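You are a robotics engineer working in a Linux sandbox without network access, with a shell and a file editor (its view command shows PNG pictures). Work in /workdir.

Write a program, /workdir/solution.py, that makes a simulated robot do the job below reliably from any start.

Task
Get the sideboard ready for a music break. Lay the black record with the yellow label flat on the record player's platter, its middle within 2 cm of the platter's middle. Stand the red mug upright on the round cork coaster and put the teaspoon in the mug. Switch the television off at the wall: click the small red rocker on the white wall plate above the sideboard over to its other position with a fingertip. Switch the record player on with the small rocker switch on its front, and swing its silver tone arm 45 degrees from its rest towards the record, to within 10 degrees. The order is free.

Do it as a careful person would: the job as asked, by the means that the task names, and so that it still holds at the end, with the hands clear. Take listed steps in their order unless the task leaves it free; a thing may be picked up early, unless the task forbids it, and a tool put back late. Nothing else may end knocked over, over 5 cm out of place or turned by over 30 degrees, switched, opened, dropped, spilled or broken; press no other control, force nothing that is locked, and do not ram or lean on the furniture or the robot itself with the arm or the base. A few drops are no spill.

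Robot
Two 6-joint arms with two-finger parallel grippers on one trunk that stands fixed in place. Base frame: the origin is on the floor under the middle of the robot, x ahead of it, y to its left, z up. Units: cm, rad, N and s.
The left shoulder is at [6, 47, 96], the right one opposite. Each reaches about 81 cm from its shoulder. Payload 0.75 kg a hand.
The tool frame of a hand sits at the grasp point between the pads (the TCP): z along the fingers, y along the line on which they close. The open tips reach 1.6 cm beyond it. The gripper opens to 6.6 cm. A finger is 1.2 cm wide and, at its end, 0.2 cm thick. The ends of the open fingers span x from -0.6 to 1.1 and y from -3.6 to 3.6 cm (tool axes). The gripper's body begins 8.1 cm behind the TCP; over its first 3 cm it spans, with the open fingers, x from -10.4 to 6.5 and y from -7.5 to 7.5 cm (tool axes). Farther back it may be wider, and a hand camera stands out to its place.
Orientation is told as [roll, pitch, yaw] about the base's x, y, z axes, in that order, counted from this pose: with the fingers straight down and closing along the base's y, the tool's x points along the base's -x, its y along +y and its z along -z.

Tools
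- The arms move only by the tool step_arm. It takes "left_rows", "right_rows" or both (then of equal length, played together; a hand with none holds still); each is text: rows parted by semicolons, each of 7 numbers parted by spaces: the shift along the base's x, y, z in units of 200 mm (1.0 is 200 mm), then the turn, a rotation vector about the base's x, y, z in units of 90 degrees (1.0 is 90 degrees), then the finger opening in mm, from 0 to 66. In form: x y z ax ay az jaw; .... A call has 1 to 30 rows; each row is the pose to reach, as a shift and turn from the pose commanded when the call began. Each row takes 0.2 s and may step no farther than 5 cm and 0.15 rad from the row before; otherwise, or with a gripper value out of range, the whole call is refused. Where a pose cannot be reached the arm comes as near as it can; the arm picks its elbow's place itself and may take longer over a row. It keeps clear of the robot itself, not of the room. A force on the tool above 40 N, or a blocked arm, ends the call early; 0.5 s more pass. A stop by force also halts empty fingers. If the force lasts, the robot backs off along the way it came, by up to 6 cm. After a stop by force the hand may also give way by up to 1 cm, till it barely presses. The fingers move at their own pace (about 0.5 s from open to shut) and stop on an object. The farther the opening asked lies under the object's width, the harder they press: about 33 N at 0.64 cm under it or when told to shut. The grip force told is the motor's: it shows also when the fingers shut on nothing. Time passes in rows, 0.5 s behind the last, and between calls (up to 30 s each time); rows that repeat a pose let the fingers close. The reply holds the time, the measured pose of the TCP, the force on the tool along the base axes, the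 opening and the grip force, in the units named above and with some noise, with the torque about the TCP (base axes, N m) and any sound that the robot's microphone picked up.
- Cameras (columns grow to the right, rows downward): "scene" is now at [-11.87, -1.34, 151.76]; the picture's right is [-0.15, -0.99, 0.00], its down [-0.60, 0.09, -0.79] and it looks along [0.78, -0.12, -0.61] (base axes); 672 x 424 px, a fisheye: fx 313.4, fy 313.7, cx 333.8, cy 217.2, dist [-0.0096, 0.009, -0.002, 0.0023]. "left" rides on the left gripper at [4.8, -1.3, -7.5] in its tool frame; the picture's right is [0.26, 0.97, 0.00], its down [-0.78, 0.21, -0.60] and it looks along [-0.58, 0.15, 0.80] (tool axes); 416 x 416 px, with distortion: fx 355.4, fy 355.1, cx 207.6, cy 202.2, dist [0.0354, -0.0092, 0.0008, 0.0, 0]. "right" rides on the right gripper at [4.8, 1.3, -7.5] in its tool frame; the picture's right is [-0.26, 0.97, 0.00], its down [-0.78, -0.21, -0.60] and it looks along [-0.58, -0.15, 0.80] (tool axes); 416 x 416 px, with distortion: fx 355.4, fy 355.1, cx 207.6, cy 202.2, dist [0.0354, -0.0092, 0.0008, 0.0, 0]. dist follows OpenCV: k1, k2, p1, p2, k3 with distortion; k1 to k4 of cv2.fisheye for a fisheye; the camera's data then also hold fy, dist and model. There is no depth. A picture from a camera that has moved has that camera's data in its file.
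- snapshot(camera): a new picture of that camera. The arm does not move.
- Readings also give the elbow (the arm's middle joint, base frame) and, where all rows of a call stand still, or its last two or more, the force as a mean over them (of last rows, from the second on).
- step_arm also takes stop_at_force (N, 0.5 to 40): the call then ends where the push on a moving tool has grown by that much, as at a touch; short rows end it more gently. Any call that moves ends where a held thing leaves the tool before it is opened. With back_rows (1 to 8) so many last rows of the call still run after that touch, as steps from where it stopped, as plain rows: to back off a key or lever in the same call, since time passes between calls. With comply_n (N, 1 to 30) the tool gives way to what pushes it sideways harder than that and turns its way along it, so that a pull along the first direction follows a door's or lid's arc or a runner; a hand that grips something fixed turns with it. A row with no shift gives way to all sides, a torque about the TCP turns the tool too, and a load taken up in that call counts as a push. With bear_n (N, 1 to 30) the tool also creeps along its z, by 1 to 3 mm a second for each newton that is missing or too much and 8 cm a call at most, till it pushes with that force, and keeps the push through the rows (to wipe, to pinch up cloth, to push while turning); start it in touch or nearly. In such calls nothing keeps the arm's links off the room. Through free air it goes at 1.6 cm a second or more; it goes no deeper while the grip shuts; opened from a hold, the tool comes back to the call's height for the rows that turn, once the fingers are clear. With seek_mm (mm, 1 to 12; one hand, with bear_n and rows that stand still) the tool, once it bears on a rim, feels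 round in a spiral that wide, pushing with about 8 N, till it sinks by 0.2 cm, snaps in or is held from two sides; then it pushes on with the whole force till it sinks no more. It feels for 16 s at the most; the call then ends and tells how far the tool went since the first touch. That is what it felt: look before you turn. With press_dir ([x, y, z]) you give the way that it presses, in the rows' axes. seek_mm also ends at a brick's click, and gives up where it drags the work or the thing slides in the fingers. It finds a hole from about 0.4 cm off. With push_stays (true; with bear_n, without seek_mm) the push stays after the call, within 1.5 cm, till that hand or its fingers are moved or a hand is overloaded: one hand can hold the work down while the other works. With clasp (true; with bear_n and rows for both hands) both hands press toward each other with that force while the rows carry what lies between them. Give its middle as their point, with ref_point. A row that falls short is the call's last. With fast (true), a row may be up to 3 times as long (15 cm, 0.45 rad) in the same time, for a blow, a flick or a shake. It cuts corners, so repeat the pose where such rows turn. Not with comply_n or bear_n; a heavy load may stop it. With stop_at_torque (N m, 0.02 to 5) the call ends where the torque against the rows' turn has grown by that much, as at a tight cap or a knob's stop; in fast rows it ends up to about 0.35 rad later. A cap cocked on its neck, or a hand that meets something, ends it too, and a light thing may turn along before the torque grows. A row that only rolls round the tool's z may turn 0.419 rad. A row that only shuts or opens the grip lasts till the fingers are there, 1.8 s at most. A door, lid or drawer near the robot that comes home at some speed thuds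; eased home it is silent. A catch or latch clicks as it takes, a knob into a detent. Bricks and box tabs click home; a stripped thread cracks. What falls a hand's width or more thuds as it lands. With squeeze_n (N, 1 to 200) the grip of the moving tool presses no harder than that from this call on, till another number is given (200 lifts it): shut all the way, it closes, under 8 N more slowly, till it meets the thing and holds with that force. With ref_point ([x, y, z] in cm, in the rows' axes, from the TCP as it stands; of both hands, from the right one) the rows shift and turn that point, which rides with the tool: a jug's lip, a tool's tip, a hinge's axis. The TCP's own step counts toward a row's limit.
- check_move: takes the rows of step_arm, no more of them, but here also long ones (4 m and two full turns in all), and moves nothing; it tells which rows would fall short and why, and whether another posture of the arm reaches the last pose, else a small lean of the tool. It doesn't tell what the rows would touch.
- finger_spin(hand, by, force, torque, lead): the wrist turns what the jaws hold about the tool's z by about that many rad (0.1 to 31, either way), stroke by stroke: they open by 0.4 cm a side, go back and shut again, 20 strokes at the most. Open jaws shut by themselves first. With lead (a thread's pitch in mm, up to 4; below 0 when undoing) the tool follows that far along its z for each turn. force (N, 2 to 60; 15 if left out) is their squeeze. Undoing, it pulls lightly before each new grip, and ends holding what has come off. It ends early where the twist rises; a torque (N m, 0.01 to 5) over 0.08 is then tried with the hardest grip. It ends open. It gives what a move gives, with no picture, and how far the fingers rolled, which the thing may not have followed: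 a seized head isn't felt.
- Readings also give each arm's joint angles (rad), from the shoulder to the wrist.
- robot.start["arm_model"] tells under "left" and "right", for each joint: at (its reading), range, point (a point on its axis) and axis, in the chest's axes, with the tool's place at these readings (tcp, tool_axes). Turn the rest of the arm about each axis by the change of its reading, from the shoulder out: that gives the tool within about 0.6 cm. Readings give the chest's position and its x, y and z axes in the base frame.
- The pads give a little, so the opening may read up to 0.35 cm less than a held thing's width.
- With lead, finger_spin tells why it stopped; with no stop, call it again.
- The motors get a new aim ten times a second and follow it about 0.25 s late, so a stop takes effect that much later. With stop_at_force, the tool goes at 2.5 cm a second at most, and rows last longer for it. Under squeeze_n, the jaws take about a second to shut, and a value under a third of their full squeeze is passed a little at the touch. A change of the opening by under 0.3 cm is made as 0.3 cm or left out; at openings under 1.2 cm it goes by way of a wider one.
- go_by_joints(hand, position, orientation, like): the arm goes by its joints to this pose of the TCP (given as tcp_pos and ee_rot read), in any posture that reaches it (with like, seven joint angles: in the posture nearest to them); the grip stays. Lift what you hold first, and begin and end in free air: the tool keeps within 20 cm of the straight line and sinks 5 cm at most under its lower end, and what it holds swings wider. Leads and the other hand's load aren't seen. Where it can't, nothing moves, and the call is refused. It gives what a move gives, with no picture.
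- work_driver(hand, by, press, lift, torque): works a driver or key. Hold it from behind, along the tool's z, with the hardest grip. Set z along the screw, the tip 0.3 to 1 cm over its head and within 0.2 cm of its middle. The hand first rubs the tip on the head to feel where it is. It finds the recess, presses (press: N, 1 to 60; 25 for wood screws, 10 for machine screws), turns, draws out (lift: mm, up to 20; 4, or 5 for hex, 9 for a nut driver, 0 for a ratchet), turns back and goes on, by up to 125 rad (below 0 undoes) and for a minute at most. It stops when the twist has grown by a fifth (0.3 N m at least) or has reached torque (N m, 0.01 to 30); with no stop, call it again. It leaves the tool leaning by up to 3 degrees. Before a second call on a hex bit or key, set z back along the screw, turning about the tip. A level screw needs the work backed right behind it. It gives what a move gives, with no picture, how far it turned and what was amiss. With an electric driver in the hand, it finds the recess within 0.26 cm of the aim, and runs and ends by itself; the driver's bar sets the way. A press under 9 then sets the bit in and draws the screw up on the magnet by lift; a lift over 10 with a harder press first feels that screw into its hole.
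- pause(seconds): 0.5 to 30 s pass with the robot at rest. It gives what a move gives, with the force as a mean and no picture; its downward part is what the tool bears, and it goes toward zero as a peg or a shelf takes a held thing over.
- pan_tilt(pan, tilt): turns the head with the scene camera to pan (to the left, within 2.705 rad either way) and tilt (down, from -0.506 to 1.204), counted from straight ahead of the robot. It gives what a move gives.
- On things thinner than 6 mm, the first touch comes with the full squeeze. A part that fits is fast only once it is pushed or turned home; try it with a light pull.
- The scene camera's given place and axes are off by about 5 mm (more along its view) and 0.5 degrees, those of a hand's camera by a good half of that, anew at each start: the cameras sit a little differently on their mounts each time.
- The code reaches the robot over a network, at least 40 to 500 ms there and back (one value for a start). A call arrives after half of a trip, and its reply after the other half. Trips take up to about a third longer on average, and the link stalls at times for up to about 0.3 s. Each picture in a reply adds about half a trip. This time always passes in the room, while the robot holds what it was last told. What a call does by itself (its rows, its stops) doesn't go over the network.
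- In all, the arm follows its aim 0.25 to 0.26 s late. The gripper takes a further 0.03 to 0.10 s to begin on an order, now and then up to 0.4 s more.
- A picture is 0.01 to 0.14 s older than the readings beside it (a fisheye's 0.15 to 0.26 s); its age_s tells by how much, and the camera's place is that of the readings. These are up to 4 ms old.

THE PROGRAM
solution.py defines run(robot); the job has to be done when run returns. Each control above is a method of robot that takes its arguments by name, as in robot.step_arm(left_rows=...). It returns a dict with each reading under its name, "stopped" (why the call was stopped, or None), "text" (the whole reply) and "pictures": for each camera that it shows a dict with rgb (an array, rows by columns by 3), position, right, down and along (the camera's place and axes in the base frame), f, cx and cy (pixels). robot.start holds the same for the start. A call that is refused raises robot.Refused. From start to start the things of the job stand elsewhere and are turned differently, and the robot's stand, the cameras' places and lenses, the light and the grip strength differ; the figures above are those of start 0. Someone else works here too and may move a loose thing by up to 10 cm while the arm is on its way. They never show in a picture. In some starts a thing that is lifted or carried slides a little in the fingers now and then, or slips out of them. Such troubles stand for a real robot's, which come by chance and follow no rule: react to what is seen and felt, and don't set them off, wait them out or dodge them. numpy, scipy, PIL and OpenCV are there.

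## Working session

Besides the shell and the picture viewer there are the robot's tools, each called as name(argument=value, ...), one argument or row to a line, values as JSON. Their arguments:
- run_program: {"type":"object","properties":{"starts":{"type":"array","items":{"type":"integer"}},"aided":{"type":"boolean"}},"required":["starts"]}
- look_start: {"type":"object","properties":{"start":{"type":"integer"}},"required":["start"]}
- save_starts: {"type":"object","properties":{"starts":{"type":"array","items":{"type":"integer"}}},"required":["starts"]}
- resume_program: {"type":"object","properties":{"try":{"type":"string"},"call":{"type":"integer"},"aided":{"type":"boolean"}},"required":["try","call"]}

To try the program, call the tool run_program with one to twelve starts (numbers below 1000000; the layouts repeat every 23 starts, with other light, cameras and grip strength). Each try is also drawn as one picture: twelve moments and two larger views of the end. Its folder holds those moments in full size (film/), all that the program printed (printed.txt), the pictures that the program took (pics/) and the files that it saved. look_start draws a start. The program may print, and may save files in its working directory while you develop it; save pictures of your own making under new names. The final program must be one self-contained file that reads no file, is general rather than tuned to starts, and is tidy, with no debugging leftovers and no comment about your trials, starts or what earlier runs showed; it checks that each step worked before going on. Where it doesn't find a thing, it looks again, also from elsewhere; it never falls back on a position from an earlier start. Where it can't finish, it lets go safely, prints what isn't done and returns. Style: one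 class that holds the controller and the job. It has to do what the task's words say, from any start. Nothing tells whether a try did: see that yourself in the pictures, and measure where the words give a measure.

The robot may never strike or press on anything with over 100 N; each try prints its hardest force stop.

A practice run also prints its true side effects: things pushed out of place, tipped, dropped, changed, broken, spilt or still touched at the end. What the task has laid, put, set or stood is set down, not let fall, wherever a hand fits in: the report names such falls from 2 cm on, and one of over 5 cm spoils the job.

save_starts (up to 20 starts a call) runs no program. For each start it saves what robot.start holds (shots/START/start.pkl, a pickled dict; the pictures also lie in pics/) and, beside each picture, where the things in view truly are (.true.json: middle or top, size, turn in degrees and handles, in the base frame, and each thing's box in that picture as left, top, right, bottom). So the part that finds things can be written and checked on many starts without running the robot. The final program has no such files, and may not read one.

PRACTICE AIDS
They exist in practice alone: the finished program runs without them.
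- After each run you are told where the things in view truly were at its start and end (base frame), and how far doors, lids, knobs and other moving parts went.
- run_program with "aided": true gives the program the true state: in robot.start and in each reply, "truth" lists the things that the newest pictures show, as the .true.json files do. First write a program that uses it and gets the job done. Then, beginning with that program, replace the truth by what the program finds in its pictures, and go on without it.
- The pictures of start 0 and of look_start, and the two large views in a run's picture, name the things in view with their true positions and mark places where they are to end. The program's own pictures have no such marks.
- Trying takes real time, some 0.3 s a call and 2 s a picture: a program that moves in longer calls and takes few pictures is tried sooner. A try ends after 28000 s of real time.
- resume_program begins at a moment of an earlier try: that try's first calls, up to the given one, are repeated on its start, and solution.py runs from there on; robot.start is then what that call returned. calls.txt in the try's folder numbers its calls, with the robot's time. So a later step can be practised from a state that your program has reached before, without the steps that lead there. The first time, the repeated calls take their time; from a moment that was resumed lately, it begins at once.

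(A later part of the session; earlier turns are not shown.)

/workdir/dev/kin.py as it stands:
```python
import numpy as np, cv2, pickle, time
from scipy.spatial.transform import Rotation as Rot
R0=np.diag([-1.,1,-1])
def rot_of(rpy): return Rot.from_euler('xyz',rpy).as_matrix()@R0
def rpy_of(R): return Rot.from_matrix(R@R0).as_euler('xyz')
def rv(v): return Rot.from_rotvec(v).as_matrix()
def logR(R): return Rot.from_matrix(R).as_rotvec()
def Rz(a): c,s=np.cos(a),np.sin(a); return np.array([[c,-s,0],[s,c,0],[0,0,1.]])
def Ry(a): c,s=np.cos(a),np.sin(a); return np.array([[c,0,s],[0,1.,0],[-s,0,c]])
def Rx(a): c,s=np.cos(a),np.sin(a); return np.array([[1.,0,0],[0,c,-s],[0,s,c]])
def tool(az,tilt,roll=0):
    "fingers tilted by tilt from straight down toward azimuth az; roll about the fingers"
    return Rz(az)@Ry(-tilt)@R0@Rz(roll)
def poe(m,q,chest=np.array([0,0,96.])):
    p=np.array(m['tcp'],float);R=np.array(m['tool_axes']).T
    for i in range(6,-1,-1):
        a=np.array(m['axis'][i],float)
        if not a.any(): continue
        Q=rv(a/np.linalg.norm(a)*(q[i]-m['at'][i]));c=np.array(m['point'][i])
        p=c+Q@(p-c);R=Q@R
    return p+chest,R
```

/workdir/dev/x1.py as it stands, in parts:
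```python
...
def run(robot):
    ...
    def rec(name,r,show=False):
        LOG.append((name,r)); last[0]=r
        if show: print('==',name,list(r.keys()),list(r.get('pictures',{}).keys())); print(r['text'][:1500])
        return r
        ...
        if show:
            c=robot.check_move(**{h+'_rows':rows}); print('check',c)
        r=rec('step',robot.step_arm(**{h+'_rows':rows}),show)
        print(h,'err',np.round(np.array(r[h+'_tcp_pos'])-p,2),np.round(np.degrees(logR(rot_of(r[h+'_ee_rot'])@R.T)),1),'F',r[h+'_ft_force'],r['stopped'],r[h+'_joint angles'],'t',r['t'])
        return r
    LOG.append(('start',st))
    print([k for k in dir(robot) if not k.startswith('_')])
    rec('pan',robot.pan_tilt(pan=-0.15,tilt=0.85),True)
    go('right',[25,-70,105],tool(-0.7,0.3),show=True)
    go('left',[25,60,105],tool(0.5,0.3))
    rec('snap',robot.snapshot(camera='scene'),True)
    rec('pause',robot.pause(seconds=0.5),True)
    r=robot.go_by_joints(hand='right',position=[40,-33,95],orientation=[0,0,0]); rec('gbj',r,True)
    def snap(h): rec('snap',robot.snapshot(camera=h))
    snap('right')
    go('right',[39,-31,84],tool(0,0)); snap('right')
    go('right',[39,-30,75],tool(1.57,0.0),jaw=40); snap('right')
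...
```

run_program(
  starts=[0],
  aided=true,
)

```text
start 0: the program crashed; ended at 15 s after 8 calls; force stops 0; side effects: none; picture: runs/003_start0/film.png
truly, at the start (base frame, cm): sea songs record middle [60.0, -31.0, 78.1], turned 90.0 degrees; record player platter top [52.4, 16.0, 76.4], turned 90.0 degrees; red mug middle [40.6, -42.8, 73.5], turned -25.0 degrees; cork coaster middle [65.4, -14.0, 69.3], turned 93.0 degrees; teaspoon middle [40.6, -33.0, 69.3], turned -102.0 degrees; television fused spur switch middle [75.4, -29.3, 96.8], turned to 12.0 degrees (shut -12.0, open 12.0); record player switch middle [38.9, 0.0, 72.4], turned to -12.0 degrees (shut -12.0, open 12.0); tone arm middle [50.9, 0.0, 77.7], turned to 0.0 degrees (shut 0.0, open 55.0); platter middle [52.4, 16.0, 75.8], turned to 0.0 degrees (shut 0.0, open 360.0); record player middle [52.4, 12.0, 72.9], turned -90.0 degrees
truly, at the end (base frame, cm): sea songs record middle [60.0, -31.0, 78.1], turned 90.0 degrees; record player platter top [52.4, 16.0, 76.4], turned 90.0 degrees; red mug middle [40.6, -42.8, 73.5], turned -25.0 degrees; cork coaster middle [65.4, -14.0, 69.3], turned 93.0 degrees; teaspoon middle [40.6, -33.0, 69.3], turned -102.0 degrees; record player switch middle [38.9, 0.0, 72.4], turned to -12.0 degrees (shut -12.0, open 12.0); tone arm middle [50.9, 0.0, 77.7], turned to 0.0 degrees (shut 0.0, open 55.0); jar candle middle [60.0, -31.0, 73.5], turned 90.0 degrees; radio middle [54.4, -56.0, 85.5], turned -90.0 degrees; volume dial middle [47.4, -59.0, 73.5], turned to 0.0 degrees (shut 0.0, open 240.0); house blend capsule middle [40.0, -58.0, 70.3], turned 90.0 degrees; tuning dial middle [47.4, -65.0, 73.5], turned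 to 0.0 degrees (shut 0.0, open 270.0)
truly, parts that move: television fused spur switch turns from -12 (shut) to 12 (open) degrees: 12 at the start, 12 to 12 on the way, 12 at the end; record player switch turns from -12 (shut) to 12 (open) degrees: -12 at the start, -12 to -12 on the way, -12 at the end; tone arm turns from 0 (shut) to 55 (open) degrees: 0 at the start, 0 to 0 on the way, 0 at the end; platter turns from 0 (shut) to 360 (open) degrees: 0 at the start, 0 to 0 on the way, 0 at the end; tuning dial turns from 0 (shut) to 270 (open) degrees: 0 at the start, 0 to 0 on the way, 0 at the end; volume dial turns from 0 (shut) to 240 (open) degrees: 0 at the start, 0 to 0 on the way, 0 at the end
ures'] []
t: 11.9
left_tcp_pos: [24.69, 59.82, 105.7]
left_ee_rot: [-0.026, -0.295, 0.501]
left_ft_force: [-5.1, -6.2, -6.9]
left_mean force: [-5.66, -6.32, -6.62]
left_ft_torque: [-0.12, 0.36, 0.03]
left_gripper_width: 6.59
left_grasp_force: 0.1
left_joint angles: [-0.667, -0.634, 0.0, 2.168, 0.077, 1.323, -0.178]
left_elbow: [-4.19, 39.0, 123.7]
right_tcp_pos: [24.79, -69.82, 105.26]
right_ee_rot: [0.016, -0.295, -0.7]
right_ft_force: [-3.1, 5.3, -2.0]
right_mean force: [-2.97, 5.76, -2.15]
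right_ft_torque: [0.17, 0.24, 0.04]
right_gripper_width: 6.59
right_grasp_force: 0.1
right_joint angles: [-0.939, -0.393, 0.0, 2.018, 0.089, 1.236, -0.26]
right_elbow: [2.49, -42.2, 125.99]
chest position: [-0.01, -0.0, 96.01]
chest axes: [[1.0, 0.0, 0.0], [0.0, 1.0, 0.0], [0.0, 0.0, 1.0]]
head pan, tilt: [-0.15, 0.85]
== gbj ['stopped', 'text', 't', 'left_tcp_pos', 'left_ee_rot', 'left_ft_force', 'left_ft_torque', 'left_gripper_width', 'left_grasp_force', 'left_joint angles', 'left_elbow', 'right_tcp_pos', 'right_ee_rot', 'right_ft_force', 'right_ft_torque', 'right_gripper_width', 'right_grasp_force', 'right_joint angles', 'right_elbow', 'chest position', 'chest axes', 'head pan, tilt', 'truth', 'pictures'] []
t: 14.3
left_tcp_pos: [24.72, 59.9, 105.77]
left_ee_rot: [-0.026, -0.297, 0.501]
left_ft_force: [-3.6, -6.2, -5.2]
left_ft_torque: [-0.1, 0.26, 0.02]
left_gripper_width: 6.59
left_grasp_force: 0.0
left_joint angles: [-0.668, -0.634, 0.0, 2.166, 0.077, 1.321, -0.18]
left_elbow: [-4.19, 39.0, 123.7]
right_tcp_pos: [39.6, -33.31, 94.61]
right_ee_rot: [0.0, 0.016, 0.0]
right_ft_force: [-12.7, -6.9, -1.6]
right_ft_torque: [-0.07, 0.36, 0.01]
right_gripper_width: 6.59
right_grasp_force: 0.1
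right_joint angles: [0.384, 0.089, 0.0, 1.85, 0.005, 1.218, 0.382]
right_elbow: [14.01, -43.79, 125.4]
chest position: [-0.01, -0.0, 96.01]
chest axes: [[1.0, 0.0, 0.0], [0.0, 1.0, 0.0], [0.0, 0.0, 1.0]]
head pan, tilt: [-0.15, 0.85]
Traceback (most recent call last):
  File "solution.py", line 51, in run
    go('right',[39,-31,84],tool(0,0)); snap('right')
    ~~^^^^^^^^^^^^^^^^^^^^^^^^^^^^^^^
  File "solution.py", line 32, in go
    r=last[0]; p0=np.array(r[h+'_tcp_pos']);Ra=rot_of(r[h+'_ee_rot'])
                           ~^^^^^^^^^^^^^^
KeyError: 'right_tcp_pos'
```

```bash
cd /workdir; ls -R runs/003_start0 | head -50; cat runs/003_start0/calls.txt; grep -v "^left_\|^right_\|^chest" runs/003_start0/printed.txt | cut -c1-700 | head -40
```

```text
runs/003_start0:
calls.txt
film
film.png
pics
printed.txt
solution.py

runs/003_start0/film:
00_0s.png
01_0s.png
02_6s.png
03_6s.png
04_6s.png
05_6s.png
06_11s.png
07_11s.png
08_11s.png
09_11s.png
10_15s.png
11_15s.png

runs/003_start0/pics:
000_left.json
000_left.png
000_right.json
000_right.png
000_scene.json
000_scene.png
006_scene.json
006_scene.png
009_right.json
009_right.png
1 1.3 s pan_tilt
2 1.6 s check_move
3 5.7 s step_arm
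4 10.3 s step_arm
5 10.5 s snapshot
6 11.9 s pause
7 14.3 s go_by_joints
8 14.6 s snapshot
['Refused', 'start']
== pan ['stopped', 'text', 't', 'left_tcp_pos', 'left_ee_rot', 'left_ft_force', 'left_ft_torque', 'left_gripper_width', 'left_grasp_force', 'left_joint angles', 'left_elbow', 'right_tcp_pos', 'right_ee_rot', 'right_ft_force', 'right_ft_torque', 'right_gripper_width', 'right_grasp_force', 'right_joint angles', 'right_elbow', 'chest position', 'chest axes', 'head pan, tilt', 'truth', 'pictures'] []
t: 1.3
head pan, tilt: [-0.15, 0.85]
check {'stopped': None, 'text': 'every row is in reach', 'every row is in reach': '', 'truth': [{'name': 'sea songs record', 'centre': [60.0, -31.0, 78.1], 'size': [17.2, 17.2, 0.2], 'yaw': 90.0, 'tilt': 0, 'foot_top_z': [78.0, 78.2]}, {'name': 'record player platter', 'top': [52.4, 16.0, 76.4], 'size': [5.0, 5.0], 'yaw': 90.0}, {'name': 'red mug', 'centre': [40.6, -42.8, 73.5], 'size': [11.3, 8.0, 9.0], 'yaw': -25.0, 'tilt': 0, 'foot_top_z': [69.0, 78.0], 'handles': [[45.1, -44.9, 73.9]]}, {'name': 'cork coaster', 'centre': [65.4, -14.0, 69.3], 'size': [9.4, 9.4, 0.6], 'yaw': 93.0, 'tilt': 0, 'foot_top_z': [69.0, 69.6]}, {'name': 'teaspoon', 'centre': [40.6, -33.0, 69.3], 'size': [2.4, 13.0
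== step ['stopped', 'text', 't', 'left_tcp_pos', 'left_ee_rot', 'left_ft_force', 'left_ft_torque', 'left_gripper_width', 'left_grasp_force', 'left_joint angles', 'left_elbow', 'right_tcp_pos', 'right_ee_rot', 'right_ft_force', 'right_ft_torque', 'right_gripper_width', 'right_grasp_force', 'right_joint angles', 'right_elbow', "right joints allow a turn about the tool's z of", 'chest position', 'chest axes', 'head pan, tilt', 'truth', 'pictures'] []
t: 5.7
right joints allow a turn about the tool's z of: [3.316, -2.793]
head pan, tilt: [-0.15, 0.85]
right err [-0.27  0.46  0.09] [1.  0.  0.6] F [-5.7, 9.1, -6.5] None [-0.932, -0.398, 0.0, 2.025, 0.084, 1.239, -0.258] t 5.7
left err [-0.32 -0.31  0.63] [-1.4 -0.3 -0.6] F [-7.1, -5.8, -6.9] None [-0.66, -0.637, 0.0, 2.171, 0.073, 1.323, -0.176] t 10.3
== snap ['stopped', 'text', 'taken', 'truth', 'pictures'] ['scene']
taken
== pause ['stopped', 'text', 't', 'left_tcp_pos', 'left_ee_rot', 'left_ft_force', 'left_mean force', 'left_ft_torque', 'left_gripper_width', 'left_grasp_force', 'left_joint angles', 'left_elbow', 'right_tcp_pos', 'right_ee_rot', 'right_ft_force', 'right_mean force', 'right_ft_torque', 'right_gripper_width', 'right_grasp_force', 'right_joint angles', 'right_elbow', 'chest position', 'chest axes', 'head pan, tilt', 'truth', 'pictures'] []
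t: 11.9
head pan, tilt: [-0.15, 0.85]
== gbj ['stopped', 'text', 't', 'left_tcp_pos', 'left_ee_rot', 'left_ft_force', 'left_ft_torque', 'left_gripper_width', 'left_grasp_force', 'left_joint angles', 'left_elbow', 'right_tcp_pos', 'right_ee_rot', 'right_ft_force', 'right_ft_torque', 'right_gripper_width', 'right_grasp_force', 'right_joint angles', 'right_elbow', 'chest position', 'chest axes', 'head pan, tilt', 'truth', 'pictures'] []
t: 14.3
head pan, tilt: [-0.15, 0.85]
Traceback (most recent call last):
  File "solution.py", line 51, in run
    go('right',[39,-31,84],tool(0,0)); snap('right')
    ~~^^^^^^^^^^^^^^^^^^^^^^^^^^^^^^^
  File "solution.py", line 32, in go
    r=last[0]; p0=np.array(r[h+'_tcp_pos']);Ra=rot_of(r[h+'_ee_rot'])
                           ~^^^^^^^^^^^^^^
KeyError: 'right_tcp_pos'
```

```bash
cd /workdir; sed -i "s/LOG.append((name,r)); last\[0\]=r/LOG.append((name,r))\n        if 't' in r: last[0]=r/; s/if show: print('==',name.*$/pass/; s/,show=True)/)/" dev/x1.py; cat dev/kin.py dev/x1.py > solution.py; sed -n 20,30p solution.py
```

```text
        p=c+Q@(p-c);R=Q@R
    return p+chest,R
LOG=[]
def run(robot):
    st=robot.start
    last=[st]
    def rec(name,r,show=False):
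        LOG.append((name,r))
        if 't' in r: last[0]=r
        pass
        return r
```

run_program(
  starts=[0],
  aided=true,
)

```text
start 0: the program ran to its end; ended at 45 s after 28 calls; force stops 0; side effects: none; picture: runs/004_start0/film.png
truly, at the start (base frame, cm): sea songs record middle [60.0, -31.0, 78.1], turned 90.0 degrees; record player platter top [52.4, 16.0, 76.4], turned 90.0 degrees; red mug middle [40.6, -42.8, 73.5], turned -25.0 degrees; cork coaster middle [65.4, -14.0, 69.3], turned 93.0 degrees; teaspoon middle [40.6, -33.0, 69.3], turned -102.0 degrees; television fused spur switch middle [75.4, -29.3, 96.8], turned to 12.0 degrees (shut -12.0, open 12.0); record player switch middle [38.9, 0.0, 72.4], turned to -12.0 degrees (shut -12.0, open 12.0); tone arm middle [50.9, 0.0, 77.7], turned to 0.0 degrees (shut 0.0, open 55.0); platter middle [52.4, 16.0, 75.8], turned to 0.0 degrees (shut 0.0, open 360.0); record player middle [52.4, 12.0, 72.9], turned -90.0 degrees
truly, at the end (base frame, cm): sea songs record middle [60.0, -31.0, 78.1], turned 90.0 degrees; record player platter top [52.4, 16.0, 76.4], turned 90.0 degrees; red mug middle [40.6, -42.8, 73.5], turned -25.0 degrees; cork coaster middle [65.4, -14.0, 69.3], turned 93.0 degrees; teaspoon middle [40.6, -33.0, 69.3], turned -102.0 degrees; television fused spur switch middle [75.4, -29.3, 96.8], turned to 12.0 degrees (shut -12.0, open 12.0); record player switch middle [38.9, 0.0, 72.4], turned to -12.0 degrees (shut -12.0, open 12.0); tone arm middle [50.9, 0.0, 77.7], turned to 0.0 degrees (shut 0.0, open 55.0); record player middle [52.4, 12.0, 72.9], turned -90.0 degrees; platter middle [52.4, 16.0, 75.8], turned to 0.0 degrees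 (shut 0.0, open 360.0); radio middle [54.4, -56.0, 85.5], turned -90.0 degrees; volume dial middle [47.4, -59.0, 73.5], turned to 0.0 degrees (shut 0.0, open 240.0); house blend capsule middle [40.0, -58.0, 70.3], turned 90.0 degrees; jar candle middle [60.0, -31.0, 73.5], turned 90.0 degrees; record player cord middle [73.5, 3.6, 71.8]; tuning dial middle [47.4, -65.0, 73.5], turned to 0.0 degrees (shut 0.0, open 270.0)
truly, parts that move: television fused spur switch turns from -12 (shut) to 12 (open) degrees: 12 at the start, 12 to 12 on the way, 12 at the end; record player switch turns from -12 (shut) to 12 (open) degrees: -12 at the start, -12 to -12 on the way, -12 at the end; tone arm turns from 0 (shut) to 55 (open) degrees: 0 at the start, 0 to 0 on the way, 0 at the end; platter turns from 0 (shut) to 360 (open) degrees: 0 at the start, 0 to 0 on the way, 0 at the end; tuning dial turns from 0 (shut) to 270 (open) degrees: 0 at the start, 0 to 0 on the way, 0 at the end; volume dial turns from 0 (shut) to 240 (open) degrees: 0 at the start, 0 to 0 on the way, 0 at the end; right games cupboard door turns from 0 (shut) to 95 (open) degrees: 0 at the start, 0 to 0 on the way, 0 at the end; record drawer slides from 0 (shut) to 300 (open) mm: 0 at the start, 0 to 0 on the way, 0 at the end
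['Refused', 'start']
right err [-0.27  0.45  0.11] [ 1.  -0.1  0.5] F [-5.7, 9.0, -6.5] None [-0.934, -0.398, 0.0, 2.026, 0.087, 1.237, -0.26] t 5.5
left err [-0.32 -0.27  0.62] [-1.2 -0.1 -0.6] F [-7.1, -5.7, -7.0] None [-0.656, -0.635, 0.0, 2.171, 0.068, 1.323, -0.171] t 10.0
right err [0.42 0.2  0.62] [ 0.1 -0.7  0.2] F [3.0, 0.6, 6.9] None [0.454, 0.264, 0.0, 1.986, -0.005, 0.881, 0.454] t 16.0
right err [-0.17 -0.17 -0.35] [ 0.   0.5 -0.5] F [-0.6, -2.0, 4.9] None [0.471, 0.511, 0.0, 2.021, 0.005, 0.616, -1.096] t 20.0
right err [-0.28 -0.11 -1.55] [-1.   1.8  0.1] F [-0.5, -1.1, -9.5] None [0.478, 0.206, 0.0, 1.916, -0.002, 1.054, -1.094] t 22.3
right err [-0.01  0.15  0.97] [-2.  -0.5  0. ] F [-15.3, -5.2, -0.7] None [0.38, 0.325, 0.0, 1.604, -0.072, 0.923, 0.108] t 25.6
right err [-4.16  0.11 -1.33] [-4.7 15.3 -0.5] F [-14.3, -6.8, 3.1] None [0.302, 0.414, 0.0, 1.681, -0.305, 0.03, 0.309] t 28.2
right err [ 0.32 -0.04 -0.39] [-0.2  0.4  0.1] F [2.4, 1.4, -8.9] None [0.182, -0.215, 0.0, 1.88, 0.035, 1.185, -0.129] t 31.6
left err [-0.12  0.66 -0.23] [0.3 0.5 0.5] F [-10.8, 8.0, -2.7] None [0.574, -0.024, 0.0, 1.838, -0.026, 1.04, 0.091] t 34.9
left err [-0.43 -0.08 -0.29] [ 0.3  0.3 -0.3] F [-12.8, 10.5, 1.2] None [0.66, 0.511, 0.0, 1.559, -0.065, 0.782, 0.194] t 37.4
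left err [ 0.53  0.08 -0.27] [-0.4  0.4  0.1] F [-16.1, 16.1, -0.5] None [0.782, 0.653, 0.0, 1.237, 0.155, 0.979, -0.485] t 39.9
left err [ 0.02 -0.32 -1.27] [ 1.6  0.1 -0.3] F [8.5, -15.9, -4.4] None [1.145, 0.49, 0.0, 1.614, -0.473, 0.705, 0.944] t 42.4
left err [-0.12 -0.2   2.02] [-1.4 -1.3  0.2] F [0.7, -3.6, 4.3] None [1.138, 0.654, 0.0, 1.641, -0.667, 0.496, 1.182] t 44.3
```

```bash
cd /workdir; ls runs/004_start0 runs/004_start0/pics; cat > dev/sheet.py <<'E'
import sys,glob,cv2,numpy as np,os
def sheet(files,out,cols=3,scale=1.0,gamma=1.0):
    ims=[]
    for f in files:
        im=cv2.imread(f)
        if gamma!=1: im=(255*(im/255.)**gamma).astype(np.uint8)
        im=cv2.resize(im,None,fx=scale,fy=scale,interpolation=cv2.INTER_CUBIC if scale>1 else cv2.INTER_AREA)
        cv2.putText(im,os.path.basename(f)[:-4],(4,14),0,0.5,(0,255,0),1); ims.append(im)
    H=max(i.shape[0] for i in ims);W=max(i.shape[1] for i in ims)
    rows=(len(ims)+cols-1)//cols
    S=np.zeros((rows*H,cols*W,3),np.uint8)
    for k,i in enumerate(ims): S[k//cols*H:k//cols*H+i.shape[0],k%cols*W:k%cols*W+i.shape[1]]=i
    cv2.imwrite(out,S)
if __name__=='__main__':
    sheet(sys.argv[4:],'dev/s.png',int(sys.argv[1]),float(sys.argv[2]),float(sys.argv[3]))
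E
python3 dev/sheet.py 4 1 0.7 $(ls runs/004_start0/pics/*.png | grep -v "000_\|scene")
```

```text
runs/004_start0:
calls.txt
film
film.png
log.pkl
pics
printed.txt
solution.py

runs/004_start0/pics:
000_left.json
000_left.png
000_right.json
000_right.png
000_scene.json
000_scene.png
005_scene.json
005_scene.png
008_right.json
008_right.png
011_right.json
011_right.png
013_right.json
013_right.png
016_right.json
016_right.png
018_right.json
018_right.png
021_right.json
021_right.png
025_left.json
025_left.png
027_left.json
027_left.png
029_left.json
029_left.png
032_left.json
032_left.png
034_left.json
034_left.png
```

View /workdir/dev/s.png

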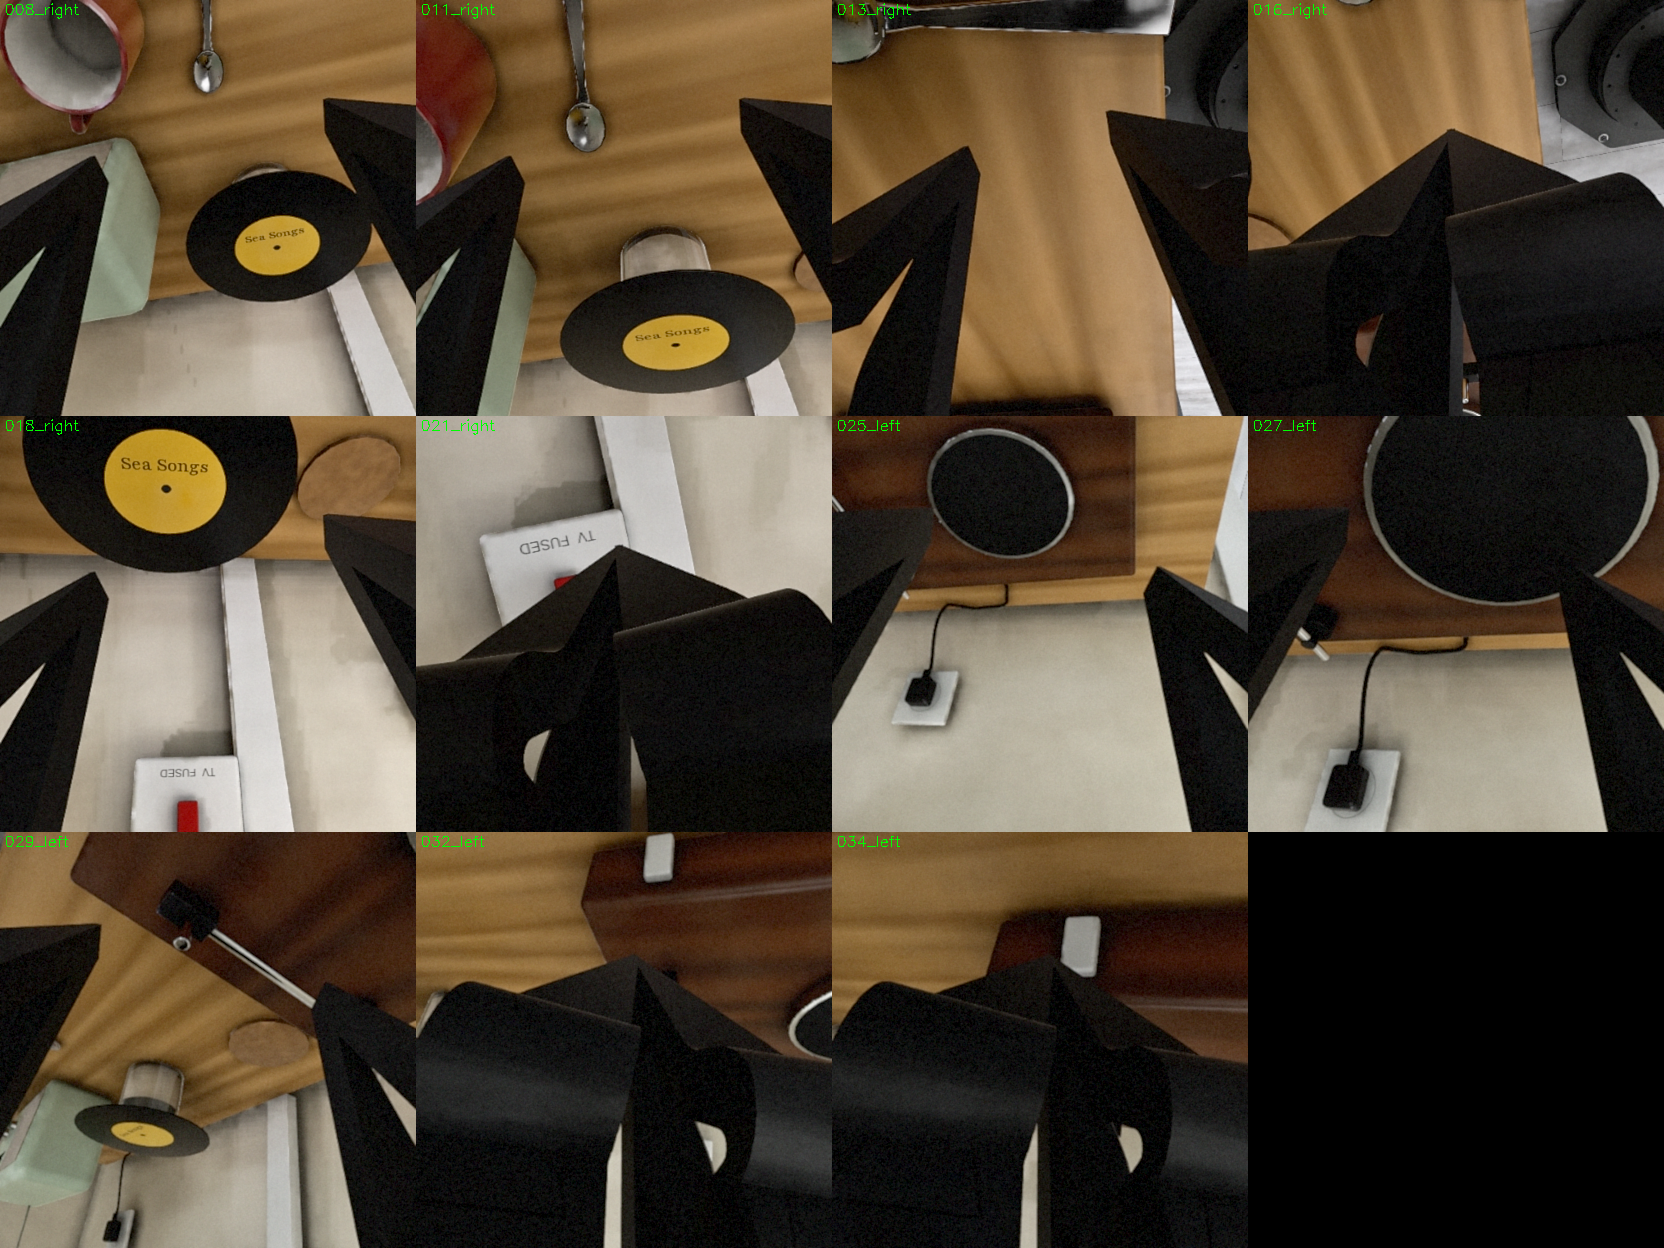

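View /workdir/runs/004_start0/film.png

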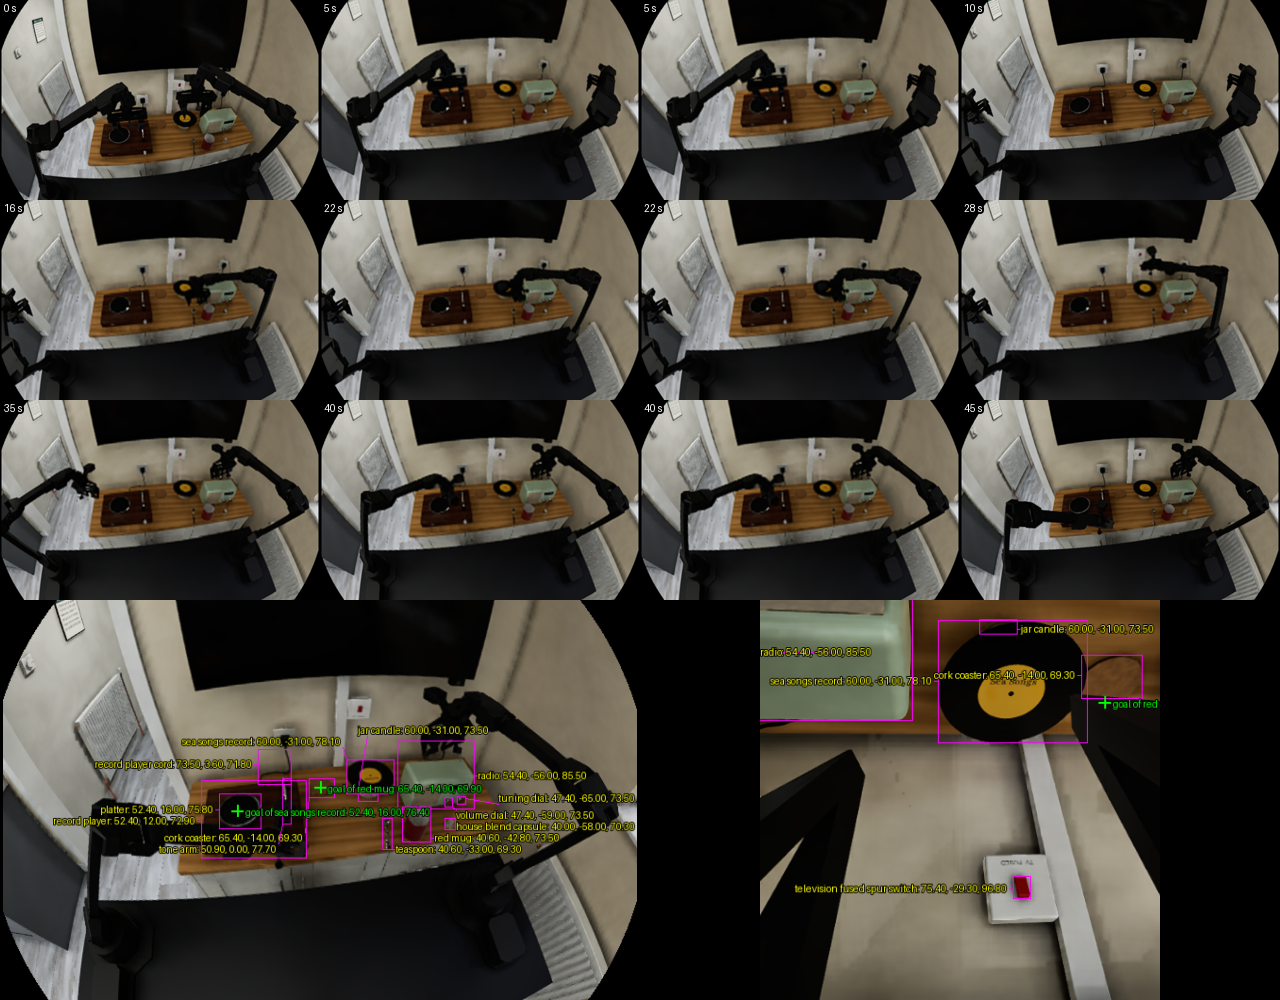

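```bash
cd /workdir; cat >> dev/kin.py <<'E'
SIGN={'right':np.array([1,1,1,1,1,1.]),'left':np.array([-1,1,1,-1,1,-1.])}
SH={'right':np.array([6,-47,96.]),'left':np.array([6,47,96.])}
G2T=np.array([[0,0,1.],[0,1,0],[-1,0,0]])
UP=np.array([5.955,0,30.]);FA=30.;TL=20.
LO=np.array([-3.054,-1.815,0.035,-3.054,-1.833,-3.054]);HI=np.array([3.054,1.222,3.107,3.054,2.199,3.054])
def canon(h,q7): return np.delete(np.array(q7,float),2)*SIGN[h]
def uncanon(h,a): return np.insert(a*SIGN[h],2,0.)
def fk(h,a,full=False):
    A=Rz(a[0])@Ry(a[1]); e=SH[h]+A@UP
    B=A@Ry(a[2]-np.pi/2); w=e+B[:,0]*FA
    G=B@Rx(a[3])@Ry(a[4])@Rx(a[5])
    if full: return w+G[:,0]*TL,G@G2T,e,w
    return w+G[:,0]*TL,G@G2T
def ik(h,p,R):
    w=np.array(p)-R[:,2]*TL-SH[h]
    a0=np.arctan2(w[1],w[0]);r=np.hypot(w[0],w[1]);d=np.hypot(r,w[2]);U=np.linalg.norm(UP);off=np.arctan2(UP[0],UP[2])
    if d>=U+FA-1e-6: return []
    al=np.arccos((U*U+d*d-FA*FA)/(2*U*d));be=np.arccos((U*U+FA*FA-d*d)/(2*U*FA))
    a1=np.pi/2-off-np.arctan2(w[2],r)-al;a2=np.pi-be+off
    M=(Rz(a0)@Ry(a1+a2-np.pi/2)).T@R@G2T.T
    out=[]
    for s in (1,-1):
        a4=s*np.arccos(np.clip(M[0,0],-1,1))
        a3=np.arctan2(s*M[1,0],-s*M[2,0]);a5=np.arctan2(s*M[0,1],s*M[0,2])
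        a=np.array([a0,a1,a2,a3,a4,a5])
        if (a>LO).all() and (a<HI).all(): out.append(a)
    return out
def project(pic,P,pos=None,Rc=None):
    pos=np.array(pic['position']) if pos is None else pos
    Rc=camR(pic) if Rc is None else Rc
    c=(np.atleast_2d(P)-pos)@Rc; k=pic['dist']
    if pic['model']=='fisheye':
        r=np.hypot(c[:,0],c[:,1])+1e-12;t=np.arctan2(r,c[:,2]);t2=t*t
        s=t*(1+t2*(k[0]+t2*(k[1]+t2*(k[2]+t2*k[3]))))/r;x=c[:,0]*s;y=c[:,1]*s
    else:
        z=np.maximum(c[:,2],1e-3);a=c[:,0]/z;b=c[:,1]/z;r2=np.minimum(a*a+b*b,2.);s=1+r2*(k[0]+r2*(k[1]+r2*k[4]))
        x=a*s+2*k[2]*a*b+k[3]*(r2+2*a*a);y=b*s+k[2]*(r2+2*b*b)+2*k[3]*a*b
    return np.stack([pic['cx']+pic['f']*x,pic['cy']+pic['fy']*y],1)
def camR(pic):
    U,_,V=np.linalg.svd(np.array([pic['right'],pic['down'],pic['along']]).T);return U@V
def rays(pic,uv,Rc=None):
    K=np.array([[pic['f'],0,pic['cx']],[0,pic['fy'],pic['cy']],[0,0,1]]);uv=np.array(uv,float).reshape(-1,1,2);D=np.array(pic['dist'],float)
    n=(cv2.fisheye.undistortPoints(uv,K,D) if pic['model']=='fisheye' else cv2.undistortPoints(uv,K,D)).reshape(-1,2)
    d=np.c_[n,np.ones(len(n))];d/=np.linalg.norm(d,axis=1)[:,None]
    return d@(camR(pic) if Rc is None else Rc).T
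def onplane(pic,uv,val,axis=2,pos=None,Rc=None):
    pos=np.array(pic['position']) if pos is None else pos
    d=rays(pic,uv,Rc);return pos+d*((val-pos[axis])/d[:,axis])[:,None]
E
cat > dev/t1.py <<'E'
from kin import *
np.set_printoptions(precision=3,suppress=True,linewidth=200)
L=pickle.load(open('../runs/004_start0/log.pkl','rb'))
last=None
for n,r in L:
    if 't' in r:
        last=r
        if n!='step':continue
        for h in ('right',):
            a=canon(h,r[h+'_joint angles']);p,R=fk(h,a);R2=rot_of(r[h+'_ee_rot'])
            print(h,p-r[h+'_tcp_pos'],np.degrees(logR(R@R2.T)),[x-a for x in ik(h,r[h+'_tcp_pos'],R2)][:1])
    else:
        for h,pic in r['pictures'].items():
            if h=='scene':
                P=onplane(pic,[[0,0]],0);sc=pic;continue
            R=rot_of(last[h+'_ee_rot']);print('   cam',h,R.T@(pic['position']-last[h+'_tcp_pos']),(R.T@camR(pic)).T.ravel(),pic['age_s'])
print([r['text'] for n,r in L if n=='step'][7][:900])
cv2.imwrite('s.png',cv2.resize((255*(sc['rgb'][40:330,170:560,::-1]/255)**0.7).astype(np.uint8),None,fx=3.5,fy=3.5,interpolation=cv2.INTER_CUBIC))
E
cd dev; python3 t1.py
```

```text
right [-0.    -0.014 -0.031] [0.059 0.024 0.113] [array([ 0.001, -0.001,  0.   , -0.001, -0.   ,  0.003])]
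right [-0.019 -0.005 -0.092] [0.081 0.194 0.059] [array([-0.001, -0.002, -0.001,  0.002, -0.   ,  0.   ])]
   cam right [ 4.772  1.326 -7.447] [-0.255  0.967 -0.002 -0.776 -0.206 -0.596 -0.576 -0.15   0.803] 0.026
right [-0.016  0.015 -0.057] [-0.049  0.044 -0.049] [array([-0.001, -0.002,  0.   ,  0.001,  0.   , -0.002])]
   cam right [ 4.787  1.324 -7.355] [-0.257  0.967 -0.001 -0.776 -0.207 -0.597 -0.577 -0.152  0.803] 0.04
right [ 0.038 -0.028  0.009] [-0.023 -0.114  0.052] [array([ 0.   ,  0.   , -0.   ,  0.002,  0.002, -0.   ])]
   cam right [ 4.811  1.245 -7.429] [-0.254  0.967 -0.    -0.775 -0.203 -0.598 -0.579 -0.152  0.801] 0.037
right [ 0.002  0.023 -0.002] [-0.017 -0.069  0.074] [array([-0.001,  0.   , -0.   ,  0.001,  0.001, -0.   ])]
   cam right [ 4.808  1.27  -7.554] [-0.255  0.967 -0.    -0.775 -0.205 -0.598 -0.579 -0.153  0.801] 0.045
right [-0.019 -0.024 -0.088] [-0.054  0.168  0.041] [array([ 0.001, -0.002,  0.   , -0.001, -0.001,  0.002])]
   cam right [ 4.736  1.298 -7.434] [-0.258  0.966 -0.003 -0.775 -0.209 -0.597 -0.577 -0.152  0.802] 0.022
right [-0.013  0.016 -0.117] [-0.116  0.145  0.067] [array([-0.   , -0.002,  0.   , -0.022, -0.002,  0.023])]
   cam right [ 4.802  1.288 -7.415] [-0.257  0.967 -0.002 -0.775 -0.207 -0.597 -0.577 -0.152  0.802] 0.026
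right [0.019 0.019 0.003] [-0.018 -0.038  0.047] [array([-0.001, -0.   ,  0.   ,  0.   ,  0.001,  0.   ])]
right [-0.036  0.016 -0.062] [-0.01   0.081  0.065] [array([-0.   , -0.   , -0.002, -0.   ,  0.   ,  0.001])]
   cam left [ 4.626 -1.327 -7.444] [ 0.254  0.967 -0.001 -0.777  0.203 -0.596 -0.576  0.152  0.803] 0.043
right [-0.003  0.034 -0.051] [-0.023  0.078  0.065] [array([-0.001, -0.001, -0.   ,  0.   ,  0.   ,  0.   ])]
   cam left [ 4.65  -1.258 -7.401] [ 0.256  0.967 -0.002 -0.776  0.204 -0.597 -0.576  0.154  0.803] 0.041
right [0.012 0.039 0.01 ] [-0.033  0.017  0.065] [array([-0.001, -0.001,  0.001,  0.001, -0.001, -0.   ])]
   cam left [ 4.691 -1.208 -7.494] [ 0.254  0.967 -0.    -0.778  0.204 -0.594 -0.575  0.151  0.804] 0.022
right [ 0.019 -0.013 -0.038] [ 0.062  0.092 -0.06 ] [array([ 0.001, -0.001,  0.   , -0.001, -0.   ,  0.   ])]
   cam left [ 4.72  -1.248 -7.462] [ 0.256  0.967 -0.004 -0.776  0.203 -0.598 -0.577  0.156  0.802] 0.019
right [-0.025 -0.019  0.016] [ 0.073  0.036 -0.055] [array([ 0.001,  0.001, -0.   , -0.001, -0.001,  0.   ])]
   cam left [ 4.721 -1.268 -7.361] [ 0.255  0.967 -0.002 -0.777  0.204 -0.595 -0.575  0.153  0.804] 0.043
t: 31.6
left_tcp_pos: [24.8, 59.97, 105.86]
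left_ee_rot: [-0.021, -0.3, 0.499]
left_ft_force: [-2.4, -0.9, -0.8]
left_ft_torque: [-0.03, 0.06, -0.01]
left_gripper_width: 6.59
left_grasp_force: 0.1
left_joint angles: [-0.663, -0.632, 0.0, 2.162, 0.072, 1.319, -0.175]
left_elbow: [-4.2, 39.12, 123.71]
right_tcp_pos: [40.32, -40.04, 104.61]
right_ee_rot: [-0.002, -0.293, 0.302]
right_ft_force: [2.4, 1.4, -8.9]
right_ft_torque: [-0.02, -0.23, -0.02]
right_gripper_width: 6.59
right_grasp_force: 0.1
right_joint angles: [0.182, -0.215, 0.0, 1.88, 0.035, 1.185, -0.129]
right_elbow: [5.41, -47.1, 126.6]
right joints allow a turn about the tool's z of: [3.142, -2.793]
chest position: [-0.01, -0.0, 96.01]
chest axes: [[1.0, 0.0, 0.0], [0.0, 1.0, 0.0], [0.0, 0.0, 1.0]]
head pan, tilt: [-0.15, 0.85]
```

View /workdir/dev/s.png

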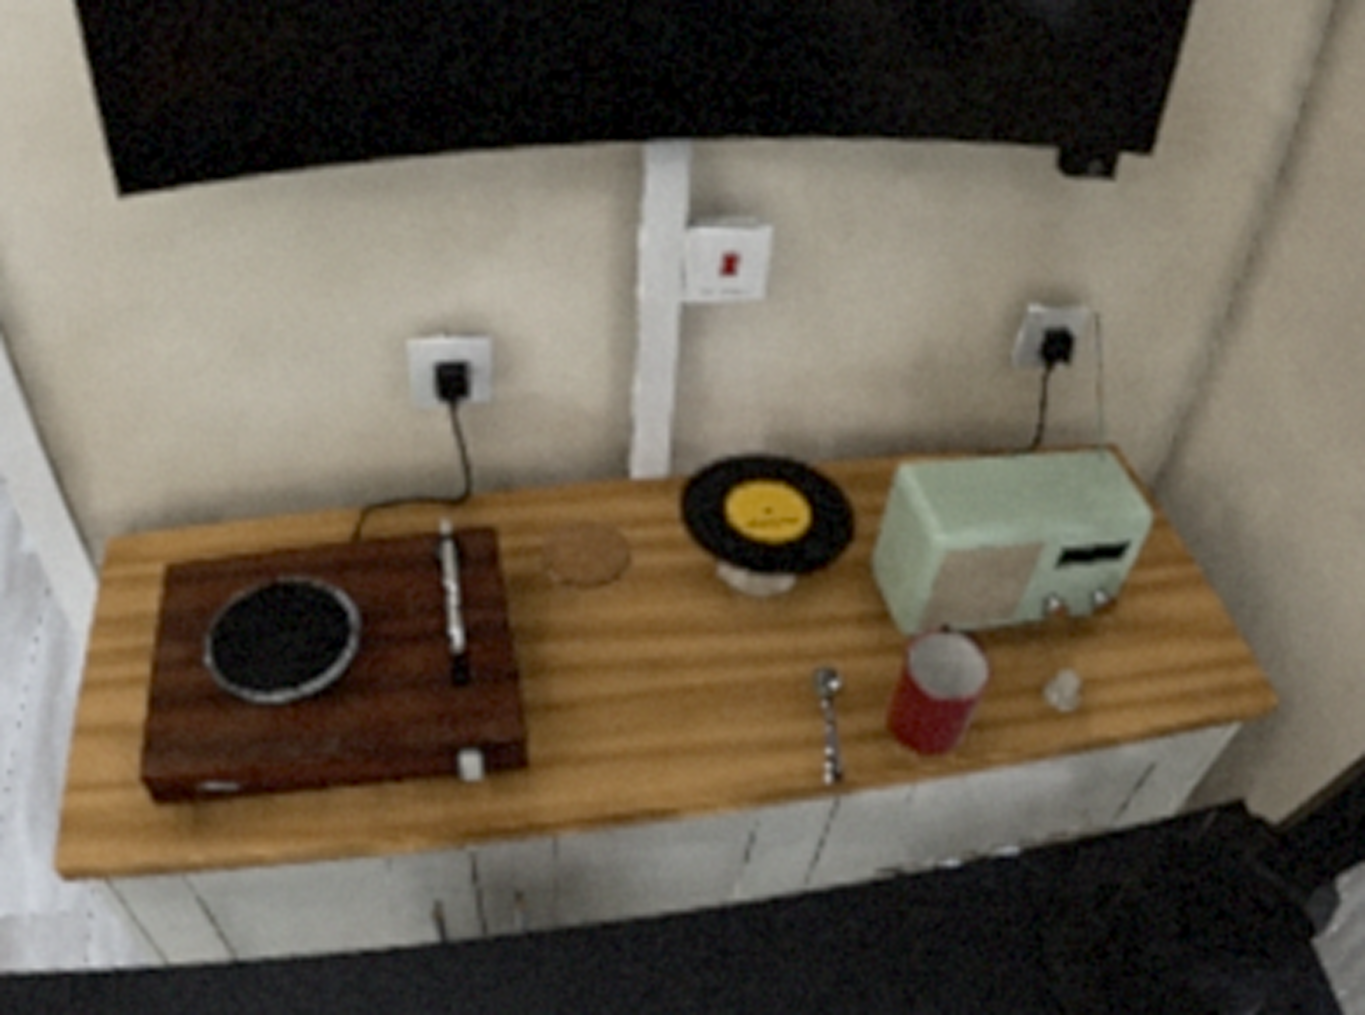

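```bash
cd /workdir/dev; cat > t2.py <<'E'
from kin import *
np.set_printoptions(precision=1,suppress=True,linewidth=200)
L=pickle.load(open('../runs/004_start0/log.pkl','rb'))
sc=[r['pictures']['scene'] for n,r in L if n=='snap' and 'scene' in r['pictures']][0]
def P(pts,val,axis=2): return onplane(sc,(np.array(pts)+.5)/3.5-.5+[170,40],val,axis)
print('board',P([(57,865),(107,537),(1112,445),(1275,700)],69))
print('player',P([(165,563),(497,528),(524,745),(143,778)],75))
print('player foot',P([(155,803),(526,768)],69.6))
print('platter',P([(206,645),(360,630),(290,578),(275,702)],76.4))
print('label',P([(768,511),(726,511),(811,511)],78.2))
print('coaster',P([(587,555)],69.6))
print('tv',P([(120,193),(1152,152),(660,140)],71,0))
for z in (80,83.3,86): print('plate',z,P([(0,975),(600,920),(1240,800)],z))
print('radio',P([(900,465),(1122,455),(1150,510),(940,540)],82),P([(915,635)],69))
print('ant',P([(1096,313),(1102,460)],57.5,0))
print('rocker',P([(730,264),(686,227),(772,226),(765,298),(682,302)],75.4,0))
print('duct',P([(645,142),(690,142),(630,477),(668,477)],76,0))
print('plug',P([(452,382),(1057,347)],75,0))
print('sw',P([(471,765)],72.4))
print('arm',P([(446,522),(458,650),(460,683)],77.7))
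for n,r in L:
    for t in r.get('truth',[]):
        if t['name'] in('radio','record player cord') and n=='step': last=t
print(last)
E
python3 t2.py
cat > x2.py <<'E'
LOG=[]
def run(robot):
    last=[robot.start]
    LOG.append(('start',robot.start))
    def rec(name,r):
        LOG.append((name,r))
        if 't' in r: last[0]=r
        return r
    def gj(h,p,R):
        s=ik(h,p,R); a0=canon(h,last[0][h+'_joint angles'])
        if not s: print('no ik',p); return False
        a=min(s,key=lambda a:np.abs(a-a0).sum())
        try: r=rec('go',robot.go_by_joints(hand=h,position=list(map(float,p)),orientation=list(map(float,rpy_of(R))),like=list(map(float,uncanon(h,a)))))
        except robot.Refused as e: print('refused',p,e); return False
        return True
    def snap(h):
        rec('pause',robot.pause(seconds=0.5)); rec('snap',robot.snapshot(camera=h))
    robot.pan_tilt(pan=-0.15,tilt=0.85)
    gj('right',[25,-70,105],tool(-0.7,0.3)); gj('left',[25,60,105],tool(0.5,0.3))
    snap('scene')
    rng=np.random.default_rng(1)
    for h,tg,n in (('right',[(60,-25,76),(60,-8,72),(50,0,73),(65,-25,80)],26),('left',[(52,10,75),(58,-5,72),(58,-20,75)],14)):
        k=0
        while k<n:
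            T=np.array(tg[k%len(tg)],float)
            p=np.array([rng.uniform(32,52),T[1]+rng.uniform(-18,18),rng.uniform(93,106)])
            if p[1]<-38: continue
            al=T-p;al/=np.linalg.norm(al)
            # camera looks at T, with a random roll
            c=np.array([-0.577,-0.152 if h=='right' else 0.152,0.803])
            R=Rot.align_vectors([al],[c])[0].as_matrix(); R=rv(al*rng.uniform(-3.14,3.14))@R
            s=ik(h,p,R)
            if not s or R[2,2]>0.05: continue
            a=min(s,key=lambda a:abs(a[3])); _,_,e,w=fk(h,a,True)
            if abs(a[3])>1.8 or abs(a[4])<0.2 or w[0]<22 or w[0]>58: continue
            k+=1
            if gj(h,p,R): snap(h)
        gj(h,[25,-70,105] if h=='right' else [25,60,105],tool(-0.7 if h=='right' else 0.5,0.3))
    pickle.dump(LOG,open('log.pkl','wb'))
E
cat kin.py x2.py > ../solution.py
```

```text
board [[ 36.1  38.2  69. ]
 [ 78.3  38.7  69. ]
 [ 77.2 -84.7  69. ]
 [ 35.4 -84.5  69. ]]
player [[66.5 28.5 75. ]
 [65.9 -5.4 75. ]
 [39.6 -4.9 75. ]
 [40.5 28.1 75. ]]
player foot [[41.4 28.8 69.6]
 [40.9 -5.  69.6]]
platter [[53.6 22.8 76.4]
 [53.2  8.3 76.4]
 [60.8 15.  76.4]
 [46.1 16.  76.4]]
label [[ 61.1 -31.4  78.2]
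 [ 61.6 -27.3  78.2]
 [ 60.5 -35.7  78.2]]
coaster [[ 66.1 -14.5  69.6]]
tv [[ 71.   23.8 113.4]
 [ 71.  -70.6 113.1]
 [ 71.  -21.1 112.9]]
plate 80 [[ 20.2  36.8  80. ]
 [ 20.4  -8.   80. ]
 [ 19.9 -63.2  80. ]]
plate 83.3 [[ 18.6  35.   83.3]
 [ 18.8  -7.7  83.3]
 [ 18.3 -60.2  83.3]]
plate 86 [[ 17.4  33.5  86. ]
 [ 17.6  -7.5  86. ]
 [ 17.1 -57.9  86. ]]
radio [[ 62.  -45.   82. ]
 [ 61.1 -71.7  82. ]
 [ 52.6 -70.4  82. ]
 [ 51.3 -45.1  82. ]] [[ 50.8 -45.5  69. ]]
ant [[ 57.5 -58.7 102.8]
 [ 57.5 -65.9  84.8]]
rocker [[ 75.4 -29.5  97.6]
 [ 75.4 -25.  101.9]
 [ 75.4 -33.3 101.6]
 [ 75.4 -33.5  93.5]
 [ 75.4 -25.1  93.5]]
duct [[ 76.  -20.9 110.5]
 [ 76.  -25.  110.4]
 [ 76.  -20.8  70.9]
 [ 76.  -25.1  70.4]]
plug [[ 75.   -2.4  86.7]
 [ 75.  -69.2  86.3]]
sw [[40.  -0.3 72.4]]
arm [[64.7 -0.4 77.7]
 [48.5 -0.3 77.7]
 [44.8 -0.2 77.7]]
{'name': 'record player cord', 'centre': [73.5, 3.6, 71.8], 'corners': [[65.3, 11.4, 70.7], [75.2, -2.8, 72.8], [76.1, -1.7, 81.4], [65.5, 12.0, 71.0]], 'top_z': 82.0}
```

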